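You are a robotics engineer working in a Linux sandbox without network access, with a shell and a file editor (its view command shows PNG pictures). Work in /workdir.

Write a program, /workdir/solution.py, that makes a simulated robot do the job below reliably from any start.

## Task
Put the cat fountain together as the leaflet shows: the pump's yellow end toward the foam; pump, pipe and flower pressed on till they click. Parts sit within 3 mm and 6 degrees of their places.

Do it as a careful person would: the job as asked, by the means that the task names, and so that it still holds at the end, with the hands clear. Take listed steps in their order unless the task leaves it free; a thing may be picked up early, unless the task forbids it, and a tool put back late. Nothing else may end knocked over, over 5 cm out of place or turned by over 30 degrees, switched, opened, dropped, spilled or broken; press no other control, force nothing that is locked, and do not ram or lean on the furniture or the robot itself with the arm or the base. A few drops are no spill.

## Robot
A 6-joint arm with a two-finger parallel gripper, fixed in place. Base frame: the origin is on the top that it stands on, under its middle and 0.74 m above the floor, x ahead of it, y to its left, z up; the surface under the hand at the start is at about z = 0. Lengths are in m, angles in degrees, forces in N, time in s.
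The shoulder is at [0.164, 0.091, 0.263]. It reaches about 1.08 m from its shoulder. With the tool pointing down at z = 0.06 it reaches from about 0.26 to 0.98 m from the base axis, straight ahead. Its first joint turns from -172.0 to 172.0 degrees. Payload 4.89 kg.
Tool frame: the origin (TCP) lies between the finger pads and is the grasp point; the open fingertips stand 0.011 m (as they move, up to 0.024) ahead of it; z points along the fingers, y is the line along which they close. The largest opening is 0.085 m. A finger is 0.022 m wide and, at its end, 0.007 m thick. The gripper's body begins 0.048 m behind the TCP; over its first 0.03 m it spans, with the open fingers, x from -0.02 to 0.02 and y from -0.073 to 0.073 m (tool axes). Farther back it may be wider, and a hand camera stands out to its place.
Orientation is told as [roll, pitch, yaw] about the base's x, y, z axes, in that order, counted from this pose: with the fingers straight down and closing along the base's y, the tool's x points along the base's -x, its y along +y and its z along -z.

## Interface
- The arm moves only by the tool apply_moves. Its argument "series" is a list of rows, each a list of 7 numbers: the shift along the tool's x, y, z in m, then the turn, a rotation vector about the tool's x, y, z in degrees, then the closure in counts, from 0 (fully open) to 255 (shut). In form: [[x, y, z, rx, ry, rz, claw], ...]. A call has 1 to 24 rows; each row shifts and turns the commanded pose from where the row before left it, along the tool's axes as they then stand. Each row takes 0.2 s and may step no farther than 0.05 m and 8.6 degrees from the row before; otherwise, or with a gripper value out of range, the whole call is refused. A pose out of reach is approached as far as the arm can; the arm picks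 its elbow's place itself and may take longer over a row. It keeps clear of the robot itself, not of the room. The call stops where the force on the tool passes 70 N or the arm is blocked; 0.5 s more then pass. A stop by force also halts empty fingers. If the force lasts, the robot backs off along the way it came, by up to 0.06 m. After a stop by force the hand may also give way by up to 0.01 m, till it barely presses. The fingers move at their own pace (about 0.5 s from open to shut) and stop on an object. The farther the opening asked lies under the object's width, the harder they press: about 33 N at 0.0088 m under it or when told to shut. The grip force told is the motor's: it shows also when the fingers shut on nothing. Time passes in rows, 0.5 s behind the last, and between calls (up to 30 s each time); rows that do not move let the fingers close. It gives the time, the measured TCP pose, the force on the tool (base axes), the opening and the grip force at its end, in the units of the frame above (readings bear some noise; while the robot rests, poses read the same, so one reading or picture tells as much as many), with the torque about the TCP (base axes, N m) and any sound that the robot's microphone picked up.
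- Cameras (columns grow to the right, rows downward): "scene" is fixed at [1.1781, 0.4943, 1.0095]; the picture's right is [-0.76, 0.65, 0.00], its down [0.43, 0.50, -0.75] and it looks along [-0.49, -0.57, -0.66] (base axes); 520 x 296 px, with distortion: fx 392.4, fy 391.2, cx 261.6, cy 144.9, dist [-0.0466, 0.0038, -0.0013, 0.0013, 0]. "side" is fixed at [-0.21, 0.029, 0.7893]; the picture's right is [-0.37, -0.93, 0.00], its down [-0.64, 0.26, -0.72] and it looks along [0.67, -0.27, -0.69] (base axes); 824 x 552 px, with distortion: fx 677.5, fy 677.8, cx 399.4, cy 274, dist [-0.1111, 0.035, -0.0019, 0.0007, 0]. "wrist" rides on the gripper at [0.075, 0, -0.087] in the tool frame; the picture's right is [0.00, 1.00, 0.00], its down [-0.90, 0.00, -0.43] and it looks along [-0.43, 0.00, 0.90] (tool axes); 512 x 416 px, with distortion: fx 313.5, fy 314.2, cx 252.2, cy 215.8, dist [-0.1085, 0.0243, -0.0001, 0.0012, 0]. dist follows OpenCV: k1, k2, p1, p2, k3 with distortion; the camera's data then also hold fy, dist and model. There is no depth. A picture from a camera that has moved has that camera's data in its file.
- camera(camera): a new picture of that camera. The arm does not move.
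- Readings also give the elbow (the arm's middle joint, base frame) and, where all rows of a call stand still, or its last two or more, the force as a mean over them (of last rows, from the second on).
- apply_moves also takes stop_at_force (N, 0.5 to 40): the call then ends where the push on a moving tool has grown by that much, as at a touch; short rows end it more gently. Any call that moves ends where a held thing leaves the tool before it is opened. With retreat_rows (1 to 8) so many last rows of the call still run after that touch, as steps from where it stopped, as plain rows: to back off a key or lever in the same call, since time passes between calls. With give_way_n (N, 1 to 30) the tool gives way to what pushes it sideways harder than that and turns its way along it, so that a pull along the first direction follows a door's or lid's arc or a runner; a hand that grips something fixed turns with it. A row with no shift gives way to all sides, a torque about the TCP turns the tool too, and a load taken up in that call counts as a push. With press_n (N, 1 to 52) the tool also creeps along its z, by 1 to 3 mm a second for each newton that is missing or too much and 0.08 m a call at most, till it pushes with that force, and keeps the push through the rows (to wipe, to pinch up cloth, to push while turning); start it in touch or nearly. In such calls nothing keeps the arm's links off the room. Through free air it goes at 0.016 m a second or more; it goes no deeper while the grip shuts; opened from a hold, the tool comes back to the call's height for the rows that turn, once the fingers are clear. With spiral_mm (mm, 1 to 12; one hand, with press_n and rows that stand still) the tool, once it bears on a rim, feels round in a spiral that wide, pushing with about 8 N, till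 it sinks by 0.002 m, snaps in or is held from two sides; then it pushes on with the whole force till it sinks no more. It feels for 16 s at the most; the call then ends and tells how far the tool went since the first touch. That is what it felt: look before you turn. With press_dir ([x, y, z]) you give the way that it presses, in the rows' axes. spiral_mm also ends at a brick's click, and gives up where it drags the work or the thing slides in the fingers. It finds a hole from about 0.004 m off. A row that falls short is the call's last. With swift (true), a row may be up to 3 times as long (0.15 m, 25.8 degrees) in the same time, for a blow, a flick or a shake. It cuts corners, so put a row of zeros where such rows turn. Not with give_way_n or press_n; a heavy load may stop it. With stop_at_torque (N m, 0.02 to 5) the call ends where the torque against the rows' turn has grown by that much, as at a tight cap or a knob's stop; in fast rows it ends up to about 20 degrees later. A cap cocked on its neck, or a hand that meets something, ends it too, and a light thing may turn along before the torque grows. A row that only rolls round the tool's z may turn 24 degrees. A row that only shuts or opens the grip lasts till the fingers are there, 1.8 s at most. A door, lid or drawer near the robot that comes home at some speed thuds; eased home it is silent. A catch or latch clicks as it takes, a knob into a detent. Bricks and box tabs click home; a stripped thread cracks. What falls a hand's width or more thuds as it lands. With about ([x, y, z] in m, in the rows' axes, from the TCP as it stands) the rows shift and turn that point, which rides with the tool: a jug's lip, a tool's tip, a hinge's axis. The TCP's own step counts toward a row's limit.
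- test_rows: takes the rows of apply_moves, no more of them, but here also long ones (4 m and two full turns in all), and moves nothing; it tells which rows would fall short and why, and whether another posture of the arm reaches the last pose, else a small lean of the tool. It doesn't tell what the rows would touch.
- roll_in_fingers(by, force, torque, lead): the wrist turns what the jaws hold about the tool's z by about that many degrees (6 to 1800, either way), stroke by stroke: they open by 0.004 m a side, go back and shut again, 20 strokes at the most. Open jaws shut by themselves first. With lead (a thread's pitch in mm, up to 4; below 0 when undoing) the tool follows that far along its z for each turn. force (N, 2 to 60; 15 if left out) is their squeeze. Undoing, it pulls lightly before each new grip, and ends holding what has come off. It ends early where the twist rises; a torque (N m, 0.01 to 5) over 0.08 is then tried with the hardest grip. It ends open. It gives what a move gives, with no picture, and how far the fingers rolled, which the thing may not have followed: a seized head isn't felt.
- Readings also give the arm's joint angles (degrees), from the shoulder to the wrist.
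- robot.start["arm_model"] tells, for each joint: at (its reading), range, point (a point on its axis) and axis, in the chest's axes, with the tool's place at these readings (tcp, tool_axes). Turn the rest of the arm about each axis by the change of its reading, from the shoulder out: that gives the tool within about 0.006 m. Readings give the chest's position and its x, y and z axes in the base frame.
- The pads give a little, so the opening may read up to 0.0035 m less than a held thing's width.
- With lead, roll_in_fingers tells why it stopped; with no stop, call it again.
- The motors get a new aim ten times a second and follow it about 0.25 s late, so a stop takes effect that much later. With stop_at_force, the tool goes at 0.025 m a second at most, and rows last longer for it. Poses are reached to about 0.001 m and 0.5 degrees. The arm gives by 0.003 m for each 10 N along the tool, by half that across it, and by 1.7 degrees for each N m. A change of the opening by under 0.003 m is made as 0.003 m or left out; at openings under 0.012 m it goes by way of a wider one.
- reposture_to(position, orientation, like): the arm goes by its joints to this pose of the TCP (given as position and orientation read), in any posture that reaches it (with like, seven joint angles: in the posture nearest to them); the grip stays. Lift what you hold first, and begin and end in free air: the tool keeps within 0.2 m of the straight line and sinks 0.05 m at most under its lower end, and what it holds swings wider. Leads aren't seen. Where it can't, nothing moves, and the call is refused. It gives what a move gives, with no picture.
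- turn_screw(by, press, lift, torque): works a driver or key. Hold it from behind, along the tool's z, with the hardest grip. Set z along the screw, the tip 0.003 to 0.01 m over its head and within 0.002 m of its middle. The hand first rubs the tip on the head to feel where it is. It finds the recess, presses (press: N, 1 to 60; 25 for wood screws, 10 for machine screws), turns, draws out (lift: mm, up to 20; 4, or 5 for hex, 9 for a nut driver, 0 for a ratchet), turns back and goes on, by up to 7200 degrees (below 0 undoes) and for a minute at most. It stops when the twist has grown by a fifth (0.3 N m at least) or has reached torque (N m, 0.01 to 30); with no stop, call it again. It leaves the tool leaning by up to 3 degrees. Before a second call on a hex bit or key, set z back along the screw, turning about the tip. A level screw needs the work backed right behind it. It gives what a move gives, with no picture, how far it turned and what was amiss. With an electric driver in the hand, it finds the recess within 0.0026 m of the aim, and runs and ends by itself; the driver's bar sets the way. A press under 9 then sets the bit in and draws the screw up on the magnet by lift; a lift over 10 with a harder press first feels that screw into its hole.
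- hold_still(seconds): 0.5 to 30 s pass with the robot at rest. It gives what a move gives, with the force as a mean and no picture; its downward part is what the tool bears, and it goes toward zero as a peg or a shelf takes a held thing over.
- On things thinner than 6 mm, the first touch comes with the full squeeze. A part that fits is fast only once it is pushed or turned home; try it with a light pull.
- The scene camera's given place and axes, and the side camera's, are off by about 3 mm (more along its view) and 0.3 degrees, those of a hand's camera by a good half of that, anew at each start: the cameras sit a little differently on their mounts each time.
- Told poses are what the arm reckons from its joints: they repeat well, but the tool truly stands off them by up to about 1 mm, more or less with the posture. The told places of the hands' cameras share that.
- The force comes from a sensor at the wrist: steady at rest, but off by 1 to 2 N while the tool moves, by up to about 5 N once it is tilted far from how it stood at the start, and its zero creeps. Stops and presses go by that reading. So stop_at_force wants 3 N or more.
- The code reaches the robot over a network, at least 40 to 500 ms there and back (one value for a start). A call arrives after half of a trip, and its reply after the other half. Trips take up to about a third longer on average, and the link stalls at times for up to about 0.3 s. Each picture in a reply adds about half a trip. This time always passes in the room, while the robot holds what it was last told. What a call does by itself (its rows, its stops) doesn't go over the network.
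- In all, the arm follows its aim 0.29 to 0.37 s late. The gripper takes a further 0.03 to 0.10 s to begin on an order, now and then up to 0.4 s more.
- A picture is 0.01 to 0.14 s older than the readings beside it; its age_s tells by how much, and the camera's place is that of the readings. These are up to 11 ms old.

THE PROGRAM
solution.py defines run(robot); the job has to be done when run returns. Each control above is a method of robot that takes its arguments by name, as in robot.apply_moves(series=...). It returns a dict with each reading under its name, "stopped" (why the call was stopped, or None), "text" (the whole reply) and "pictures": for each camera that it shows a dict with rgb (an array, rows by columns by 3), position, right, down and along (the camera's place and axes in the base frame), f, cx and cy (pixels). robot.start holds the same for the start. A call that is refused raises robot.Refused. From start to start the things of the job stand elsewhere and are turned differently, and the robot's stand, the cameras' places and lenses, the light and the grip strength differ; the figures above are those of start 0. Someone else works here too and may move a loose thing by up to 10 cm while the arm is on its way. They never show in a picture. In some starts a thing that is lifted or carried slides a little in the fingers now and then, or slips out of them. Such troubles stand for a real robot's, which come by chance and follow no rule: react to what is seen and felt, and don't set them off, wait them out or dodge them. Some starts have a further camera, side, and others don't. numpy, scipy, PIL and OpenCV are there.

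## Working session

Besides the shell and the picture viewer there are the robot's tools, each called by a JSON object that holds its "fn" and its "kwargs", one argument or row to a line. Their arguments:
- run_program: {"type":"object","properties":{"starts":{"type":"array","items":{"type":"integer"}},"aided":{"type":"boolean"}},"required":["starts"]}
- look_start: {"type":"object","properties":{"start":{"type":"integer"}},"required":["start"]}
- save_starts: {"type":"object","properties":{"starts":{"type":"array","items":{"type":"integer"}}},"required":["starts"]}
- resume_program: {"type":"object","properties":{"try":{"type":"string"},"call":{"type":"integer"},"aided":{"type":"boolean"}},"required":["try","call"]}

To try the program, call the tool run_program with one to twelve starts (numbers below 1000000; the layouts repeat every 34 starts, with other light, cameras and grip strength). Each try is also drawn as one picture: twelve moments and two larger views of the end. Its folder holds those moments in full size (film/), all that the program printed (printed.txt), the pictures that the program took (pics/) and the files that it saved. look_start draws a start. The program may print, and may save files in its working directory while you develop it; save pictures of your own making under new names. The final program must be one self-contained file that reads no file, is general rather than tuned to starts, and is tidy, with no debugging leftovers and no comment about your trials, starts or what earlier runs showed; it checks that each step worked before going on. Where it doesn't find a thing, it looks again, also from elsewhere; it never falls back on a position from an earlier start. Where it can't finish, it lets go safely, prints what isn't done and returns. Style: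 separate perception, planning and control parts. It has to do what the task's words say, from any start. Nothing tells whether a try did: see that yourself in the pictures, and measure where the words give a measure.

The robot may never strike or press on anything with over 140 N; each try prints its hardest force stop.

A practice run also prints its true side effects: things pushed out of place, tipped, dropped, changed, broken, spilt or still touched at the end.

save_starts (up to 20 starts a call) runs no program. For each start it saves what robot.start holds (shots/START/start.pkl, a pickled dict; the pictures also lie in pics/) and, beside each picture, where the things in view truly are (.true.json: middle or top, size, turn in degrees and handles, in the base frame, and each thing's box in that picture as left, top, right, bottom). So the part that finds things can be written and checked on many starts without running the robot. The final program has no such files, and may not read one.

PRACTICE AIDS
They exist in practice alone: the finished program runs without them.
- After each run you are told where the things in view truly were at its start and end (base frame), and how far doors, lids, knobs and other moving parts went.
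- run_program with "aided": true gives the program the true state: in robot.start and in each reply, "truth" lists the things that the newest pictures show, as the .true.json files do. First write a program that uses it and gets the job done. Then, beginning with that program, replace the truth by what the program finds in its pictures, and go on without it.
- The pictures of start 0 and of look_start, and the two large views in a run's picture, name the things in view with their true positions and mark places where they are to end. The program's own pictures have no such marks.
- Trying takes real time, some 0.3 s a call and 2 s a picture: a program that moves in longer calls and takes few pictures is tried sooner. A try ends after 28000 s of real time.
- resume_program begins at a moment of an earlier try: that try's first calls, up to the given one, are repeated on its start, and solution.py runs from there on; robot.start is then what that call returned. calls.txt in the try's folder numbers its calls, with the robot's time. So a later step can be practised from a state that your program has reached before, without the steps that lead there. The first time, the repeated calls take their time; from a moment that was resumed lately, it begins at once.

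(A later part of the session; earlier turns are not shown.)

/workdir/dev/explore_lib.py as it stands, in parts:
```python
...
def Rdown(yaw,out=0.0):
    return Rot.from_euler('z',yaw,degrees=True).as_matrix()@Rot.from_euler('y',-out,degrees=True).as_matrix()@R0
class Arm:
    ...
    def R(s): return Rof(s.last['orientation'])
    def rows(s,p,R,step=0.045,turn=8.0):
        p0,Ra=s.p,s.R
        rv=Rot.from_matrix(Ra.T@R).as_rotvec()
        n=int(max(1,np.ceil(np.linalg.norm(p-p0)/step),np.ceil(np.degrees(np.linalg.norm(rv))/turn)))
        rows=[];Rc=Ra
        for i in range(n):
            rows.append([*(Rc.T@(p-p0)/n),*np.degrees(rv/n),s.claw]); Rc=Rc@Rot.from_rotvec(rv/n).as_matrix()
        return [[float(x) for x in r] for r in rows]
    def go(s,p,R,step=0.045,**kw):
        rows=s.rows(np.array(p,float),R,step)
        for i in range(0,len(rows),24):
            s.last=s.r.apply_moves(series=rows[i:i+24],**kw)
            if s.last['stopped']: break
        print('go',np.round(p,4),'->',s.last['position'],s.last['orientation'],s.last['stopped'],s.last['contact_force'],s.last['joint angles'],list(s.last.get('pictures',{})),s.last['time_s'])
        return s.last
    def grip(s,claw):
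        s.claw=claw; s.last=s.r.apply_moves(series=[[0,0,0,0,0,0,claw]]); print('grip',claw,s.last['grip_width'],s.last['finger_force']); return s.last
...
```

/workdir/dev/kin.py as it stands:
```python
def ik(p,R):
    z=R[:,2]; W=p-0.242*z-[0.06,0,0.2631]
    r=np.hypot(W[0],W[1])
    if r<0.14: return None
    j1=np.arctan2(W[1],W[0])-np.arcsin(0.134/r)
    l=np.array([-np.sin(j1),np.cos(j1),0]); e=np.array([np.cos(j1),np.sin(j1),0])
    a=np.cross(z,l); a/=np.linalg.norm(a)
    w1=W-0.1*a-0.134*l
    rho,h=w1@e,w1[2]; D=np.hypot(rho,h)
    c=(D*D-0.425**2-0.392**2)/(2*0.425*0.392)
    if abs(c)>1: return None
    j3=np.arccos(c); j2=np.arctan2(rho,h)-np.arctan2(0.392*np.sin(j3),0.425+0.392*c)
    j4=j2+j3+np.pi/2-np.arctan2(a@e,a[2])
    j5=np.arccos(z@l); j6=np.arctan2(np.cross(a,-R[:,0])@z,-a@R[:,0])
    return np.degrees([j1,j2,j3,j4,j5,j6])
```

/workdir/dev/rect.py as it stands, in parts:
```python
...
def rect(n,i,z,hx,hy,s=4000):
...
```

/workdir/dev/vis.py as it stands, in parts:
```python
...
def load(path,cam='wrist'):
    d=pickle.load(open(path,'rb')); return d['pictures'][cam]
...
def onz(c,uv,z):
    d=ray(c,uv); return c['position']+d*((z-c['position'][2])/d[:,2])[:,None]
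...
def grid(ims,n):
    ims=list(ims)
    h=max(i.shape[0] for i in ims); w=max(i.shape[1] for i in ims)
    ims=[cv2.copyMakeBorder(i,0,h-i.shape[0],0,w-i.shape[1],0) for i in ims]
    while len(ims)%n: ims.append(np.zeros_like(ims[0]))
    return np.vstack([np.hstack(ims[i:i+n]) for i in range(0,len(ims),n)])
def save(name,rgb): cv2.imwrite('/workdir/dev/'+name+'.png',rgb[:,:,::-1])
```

View /workdir/dev/a.png

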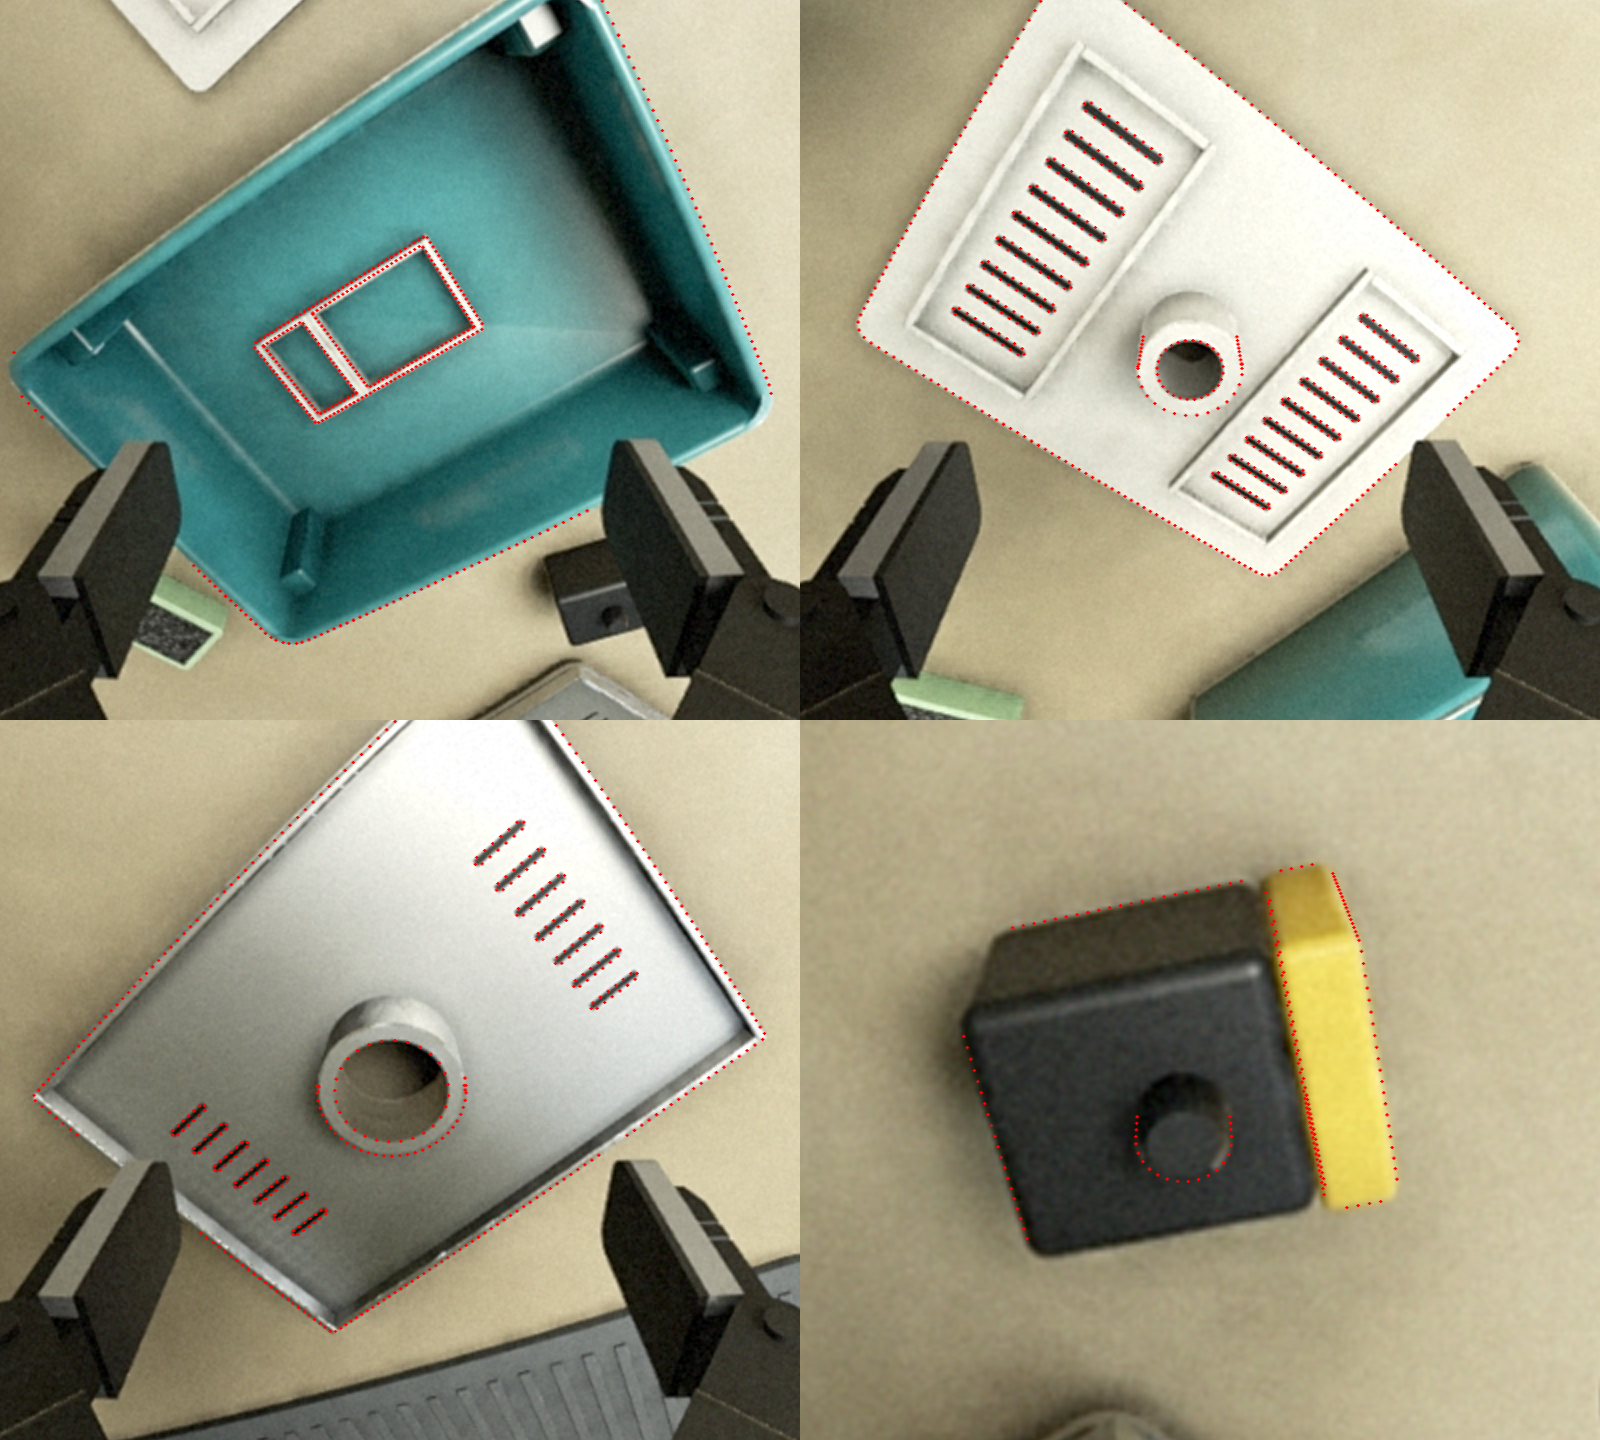

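View /workdir/dev/b.png

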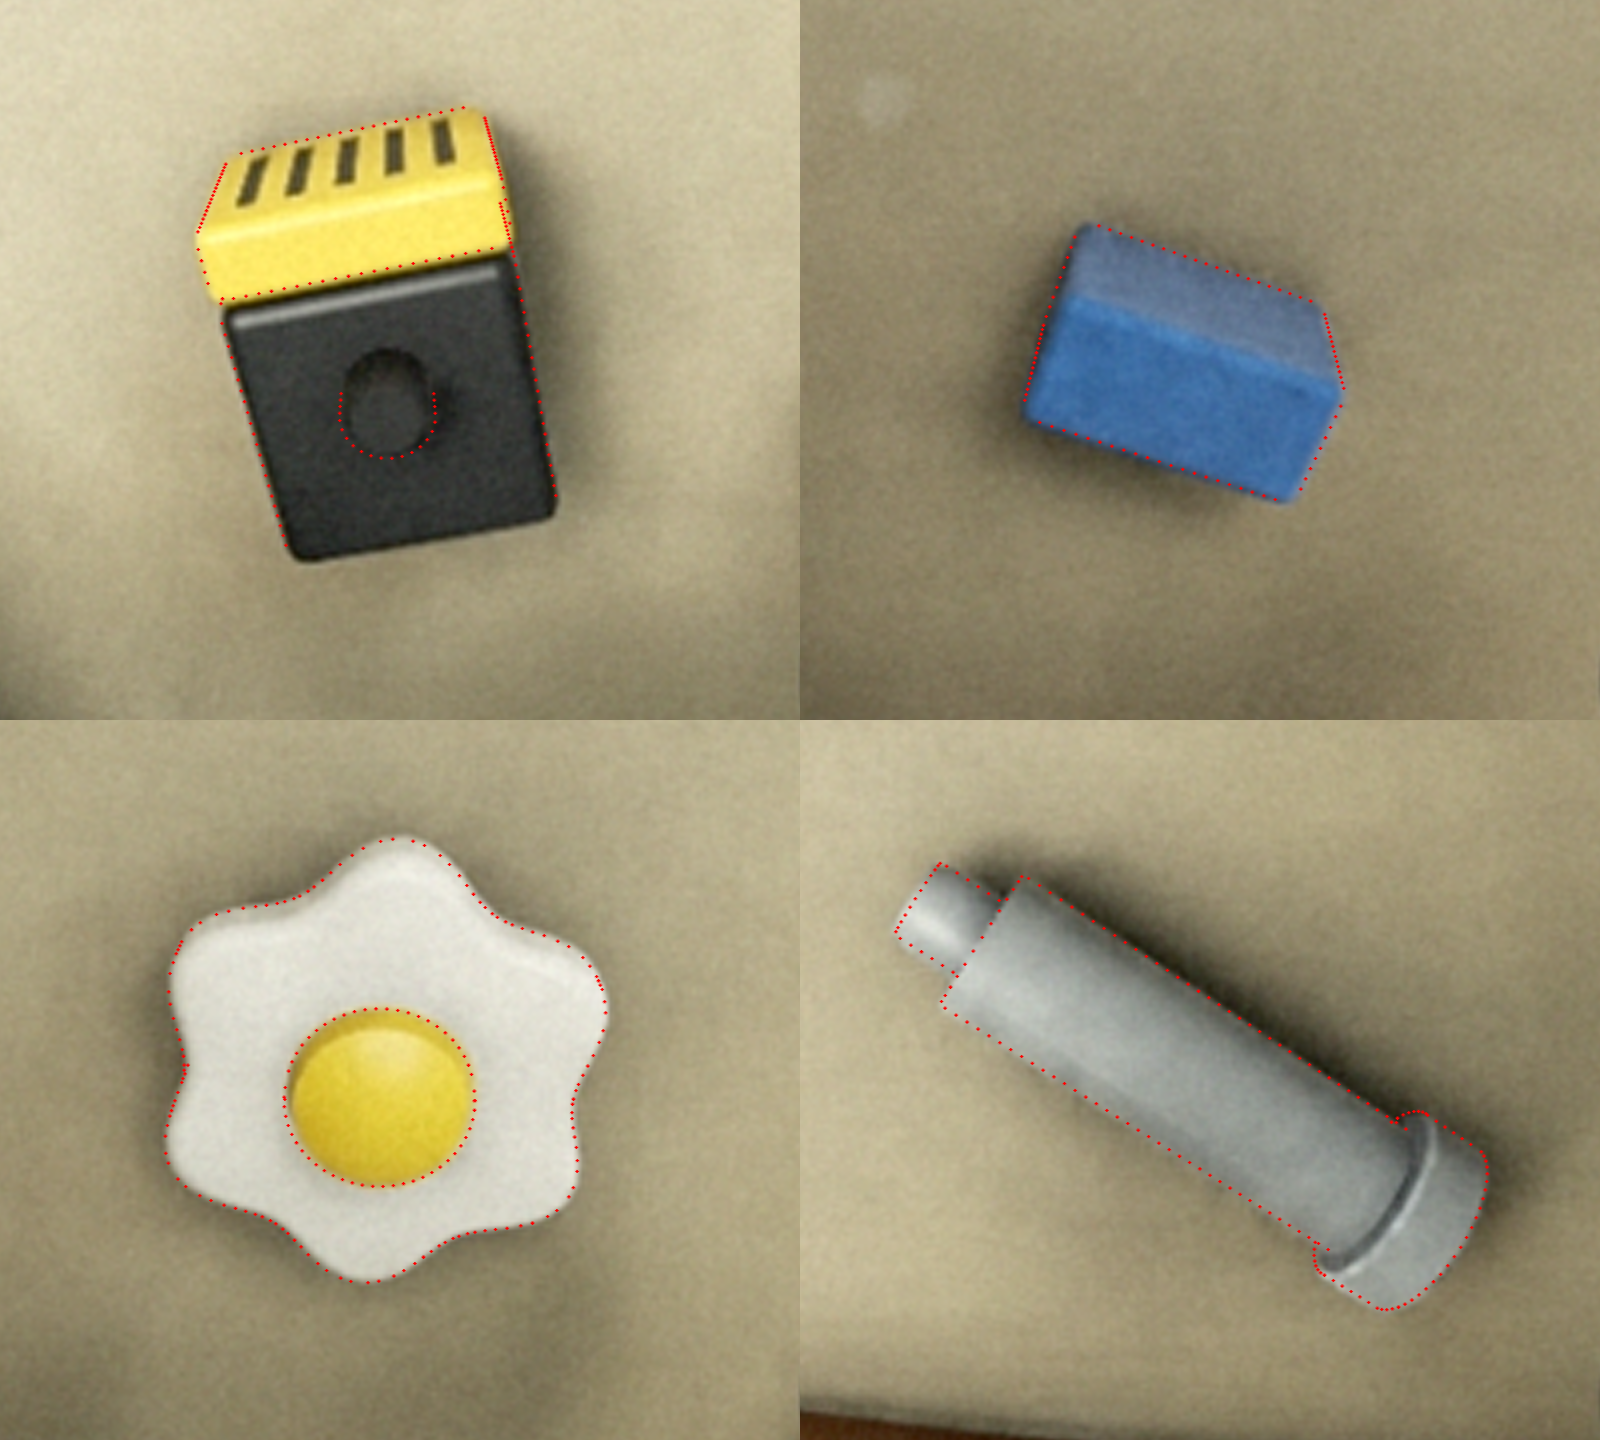

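```bash
cd /workdir/dev; cat > m2.py <<'E'
from vis import *
from rect import rect
np.set_printoptions(suppress=True,precision=4)
c=load('../runs/004_start3/leaf_all.pkl')
def L(P):
    a=np.radians(178); R=np.array([[np.cos(a),np.sin(a),0],[-np.sin(a),np.cos(a),0],[0,0,1]]); return (np.atleast_2d(P)-[0.514,-0.624,0])@R.T
print(L(onz(c,[(205/2.5,208/2.5),(1052/2.5,240/2.5),(637/2.5,230/2.5)],0.002)),L(onz(c,[(1053/2.5,845/2.5),(600/2.5,845/2.5)],0.265)))
print('table back edge',L(onz(c,[(100/2.5,487/2.5),(1200/2.5,492/2.5)],0.0)))
ims=[rect('bowl',i,0.014,0.06,0.03,6000) for i in (1,2,5,8)]+[rect('bowl',i,0.046,0.1,0.075,3600) for i in (0,7)]
save('a',np.vstack([grid(ims[:4],2),grid(ims[4:],2)]))
E
python3 m2.py; cd ..; cat dev/explore_lib.py dev/kin.py > solution.py; cat >> solution.py <<'E'
def run(robot):
    a=Arm(robot)
    a.go([0.5,-0.1,0.15],Rdown(0,0))
    def st(rows,**kw):
        a.last=robot.apply_moves(series=rows,**kw); print(rows[0][:6],len(rows),kw,a.last['position'],a.last['orientation'],a.last['contact_force'],a.last['time_s'],a.last['stopped'])
    for i in range(4): st([[0,0,0,0,0,0,0]])
    for i in range(10): st([[0.0003,0,0,0,0,0,0]])
    for i in range(10): st([[0,0.0003,0,0,0,0,0]])
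    for i in range(6): st([[0,0,0,0.2,0,0,0]])
    for i in range(4): st([[0,0,0.01,0,0,0,0]]); st([[0,0,-0.01,0,0,0,0]])
    for i in range(3): st([[0,0,0.002,0,0,0,0]]*5,stop_at_force=5); st([[0,0,-0.002,0,0,0,0]]*5,stop_at_force=5)
    for i in range(3):
        a.last=robot.hold_still(seconds=0.5); print(a.last['position'],a.last['orientation'],a.last['contact_force'],a.last.get('mean force'))
    for i in range(2): print(robot.camera(camera='wrist')['pictures']['wrist']['position'])
    for i in range(8):
        a.go([0.5,-0.1,0.15]+np.array([0.02,0.02,0.03])*(i%2),Rdown(10*(i%2),0)); a.go([0.5,-0.1,0.15]+np.array([0.02,0.02,0.03])*(i%2),Rdown(10*(i%2),0))
    a.grip(255); a.go([0.45,-0.05,0.04],Rdown(0,0)); st([[0,0,0.002,0,0,0,255]]*12,stop_at_force=4); print(a.last['text']); st([[0,0,0,0,0,0,255]]*3);
    st([[0,0,0,0,0,0,255]]*10,press_n=20); print(a.last['text']); st([[0,0,0,0,0,0,255]]*3); st([[0,0,-0.01,0,0,0,255]]*3)
E
```

```text
[[ 0.2122 -0.0972  0.002 ]
 [-0.2104 -0.0934  0.002 ]
 [ 0.0001 -0.0864  0.002 ]] [[-0.2112  0.0569  0.265 ]
 [ 0.0125  0.0409  0.265 ]]
table back edge [[ 0.3989  0.1461  0.    ]
 [-0.4434  0.1216  0.    ]]
```

{"fn": "run_program", "kwargs": {
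  "starts": [17],
  "aided": true
}}

```text
start 17: the program ran to its end; ended at 84 s after 73 calls; force stops 0; side effects: none; picture: runs/007_start17/film.png
truly, at the start (base frame, m): fountain bowl middle [0.516, -0.23, 0.035], turned -84.0 degrees; foam strainer middle [0.768, -0.535, 0.014], turned -58.0 degrees; filter holder middle [0.306, -0.207, 0.015], turned -168.0 degrees; carbon filter middle [0.593, -0.424, 0.008], turned 116.0 degrees; carbon filter middle [0.369, -0.44, 0.008], turned -60.0 degrees; drinking dish middle [0.849, -0.297, 0.017], turned -69.0 degrees; fountain pump middle [0.686, -0.201, 0.02], turned 84.0 degrees; riser pipe middle [0.115, -0.479, 0.011], turned 62.0 degrees; flower spout middle [0.228, -0.415, 0.014], turned -44.0 degrees
truly, at the end (base frame, m): fountain bowl middle [0.516, -0.23, 0.035], turned -84.0 degrees; foam strainer middle [0.768, -0.535, 0.014], turned -58.0 degrees; filter holder middle [0.306, -0.207, 0.015], turned -168.0 degrees; carbon filter middle [0.593, -0.424, 0.008], turned 116.0 degrees; carbon filter middle [0.369, -0.44, 0.008], turned -60.0 degrees; drinking dish middle [0.849, -0.297, 0.017], turned -69.0 degrees; fountain pump middle [0.686, -0.201, 0.02], turned 84.0 degrees; riser pipe middle [0.115, -0.479, 0.011], turned 62.0 degrees; flower spout middle [0.228, -0.415, 0.014], turned -44.0 degrees
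 7.6, 0.0, 124.4, 132.2, 89.8, -36.9] [] 66.6
go [ 0.5  -0.1   0.15] -> [0.4996, -0.0997, 0.1505] [-0.1, 0.2, 0.1] None [0.1, -0.1, 0.9] [-30.0, 9.1, 0.0, 128.6, 137.6, 90.2, -30.0] [] 67.8
go [ 0.5  -0.1   0.15] -> [0.4995, -0.0998, 0.1494] [0.2, -0.1, 0.1] None [-0.2, -0.4, 1.1] [-30.2, 9.1, 0.0, 128.8, 138.0, 89.8, -30.3] [] 68.8
go [ 0.52 -0.08  0.18] -> [0.5204, -0.0801, 0.1804] [-0.3, 0.1, 9.9] None [-0.2, -0.4, 0.0] [-26.4, 7.6, 0.0, 124.4, 132.1, 90.3, -36.3] [] 69.9
go [ 0.52 -0.08  0.18] -> [0.5202, -0.0801, 0.1804] [-0.2, 0.0, 9.9] None [-0.3, -0.2, 0.2] [-26.4, 7.6, 0.0, 124.4, 132.1, 90.2, -36.3] [] 70.9
grip 255 0.0 32.2
go [ 0.45 -0.05  0.04] -> [0.4492, -0.0501, 0.0401] [-0.1, 0.0, 0.1] None [0.3, -0.3, 0.6] [-27.3, 21.7, 0.0, 141.7, 163.4, 90.1, -27.3] [] 74.1
[0, 0, 0.002, 0, 0, 0] 12 {'stop_at_force': 4} [0.4494, -0.0501, 0.0242] [-0.1, 0.0, 0.1] [0.2, -0.3, 1.5] 76.8 stopped in row 10: the force on the tool changed by as much as was asked; the commanded pose now lies on the row's line, as far along as the tool got
time_s: 76.8
position: [0.4494, -0.0501, 0.0242]
orientation: [-0.1, 0.0, 0.1]
contact_force: [0.2, -0.3, 1.5]
ft_torque: [0.01, 0.02, 0.03]
grip_width: 0.0
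finger_force: 32.0
joint angles: [-27.2, 25.1, 0.0, 141.8, 166.9, 90.1, -27.3]
elbow: [0.223, -0.0761, 0.648]
joints allow a turn about the tool's z of: [200.0, -140.0]
chest position: [-0.0, 0.0002, 0.2629]
chest axes: [[1.0, 0.0, 0.0], [0.0, 1.0, 0.0], [0.0, 0.0, 1.0]]
stopped in row 10: the force on the tool changed by as much as was asked; the commanded pose now lies on the row's line, as far along as the tool got
[0, 0, 0, 0, 0, 0] 3 {} [0.4494, -0.0501, 0.0242] [-0.1, 0.0, 0.1] [-0.1, 0.0, 1.2] 78.1 None
[0, 0, 0, 0, 0, 0] 10 {'press_n': 20} [0.4494, -0.0501, 0.0241] [-0.1, 0.0, 0.1] [-3.7, 1.8, 19.6] 80.9 None
time_s: 80.9
position: [0.4494, -0.0501, 0.0241]
orientation: [-0.1, 0.0, 0.1]
contact_force: [-3.7, 1.8, 19.6]
mean force: [-3.59, 1.56, 18.39]
ft_torque: [0.01, 0.09, 0.02]
grip_width: 0.0
finger_force: 32.0
joint angles: [-27.2, 25.1, 0.0, 141.8, 167.0, 90.1, -27.4]
elbow: [0.2241, -0.0759, 0.6481]
joints allow a turn about the tool's z of: [200.0, -140.0]
chest position: [-0.0001, 0.0002, 0.2629]
chest axes: [[1.0, 0.0, 0.0003], [0.0, 1.0, 0.0], [-0.0003, 0.0, 1.0]]
[0, 0, 0, 0, 0, 0] 3 {} [0.4494, -0.0501, 0.0241] [-0.1, 0.0, 0.1] [-3.7, 1.7, 19.6] 82.3 None
[0, 0, -0.01, 0, 0, 0] 3 {} [0.4492, -0.0498, 0.0477] [-0.1, 0.0, 0.1] [0.2, -0.5, 0.2] 83.7 None
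```

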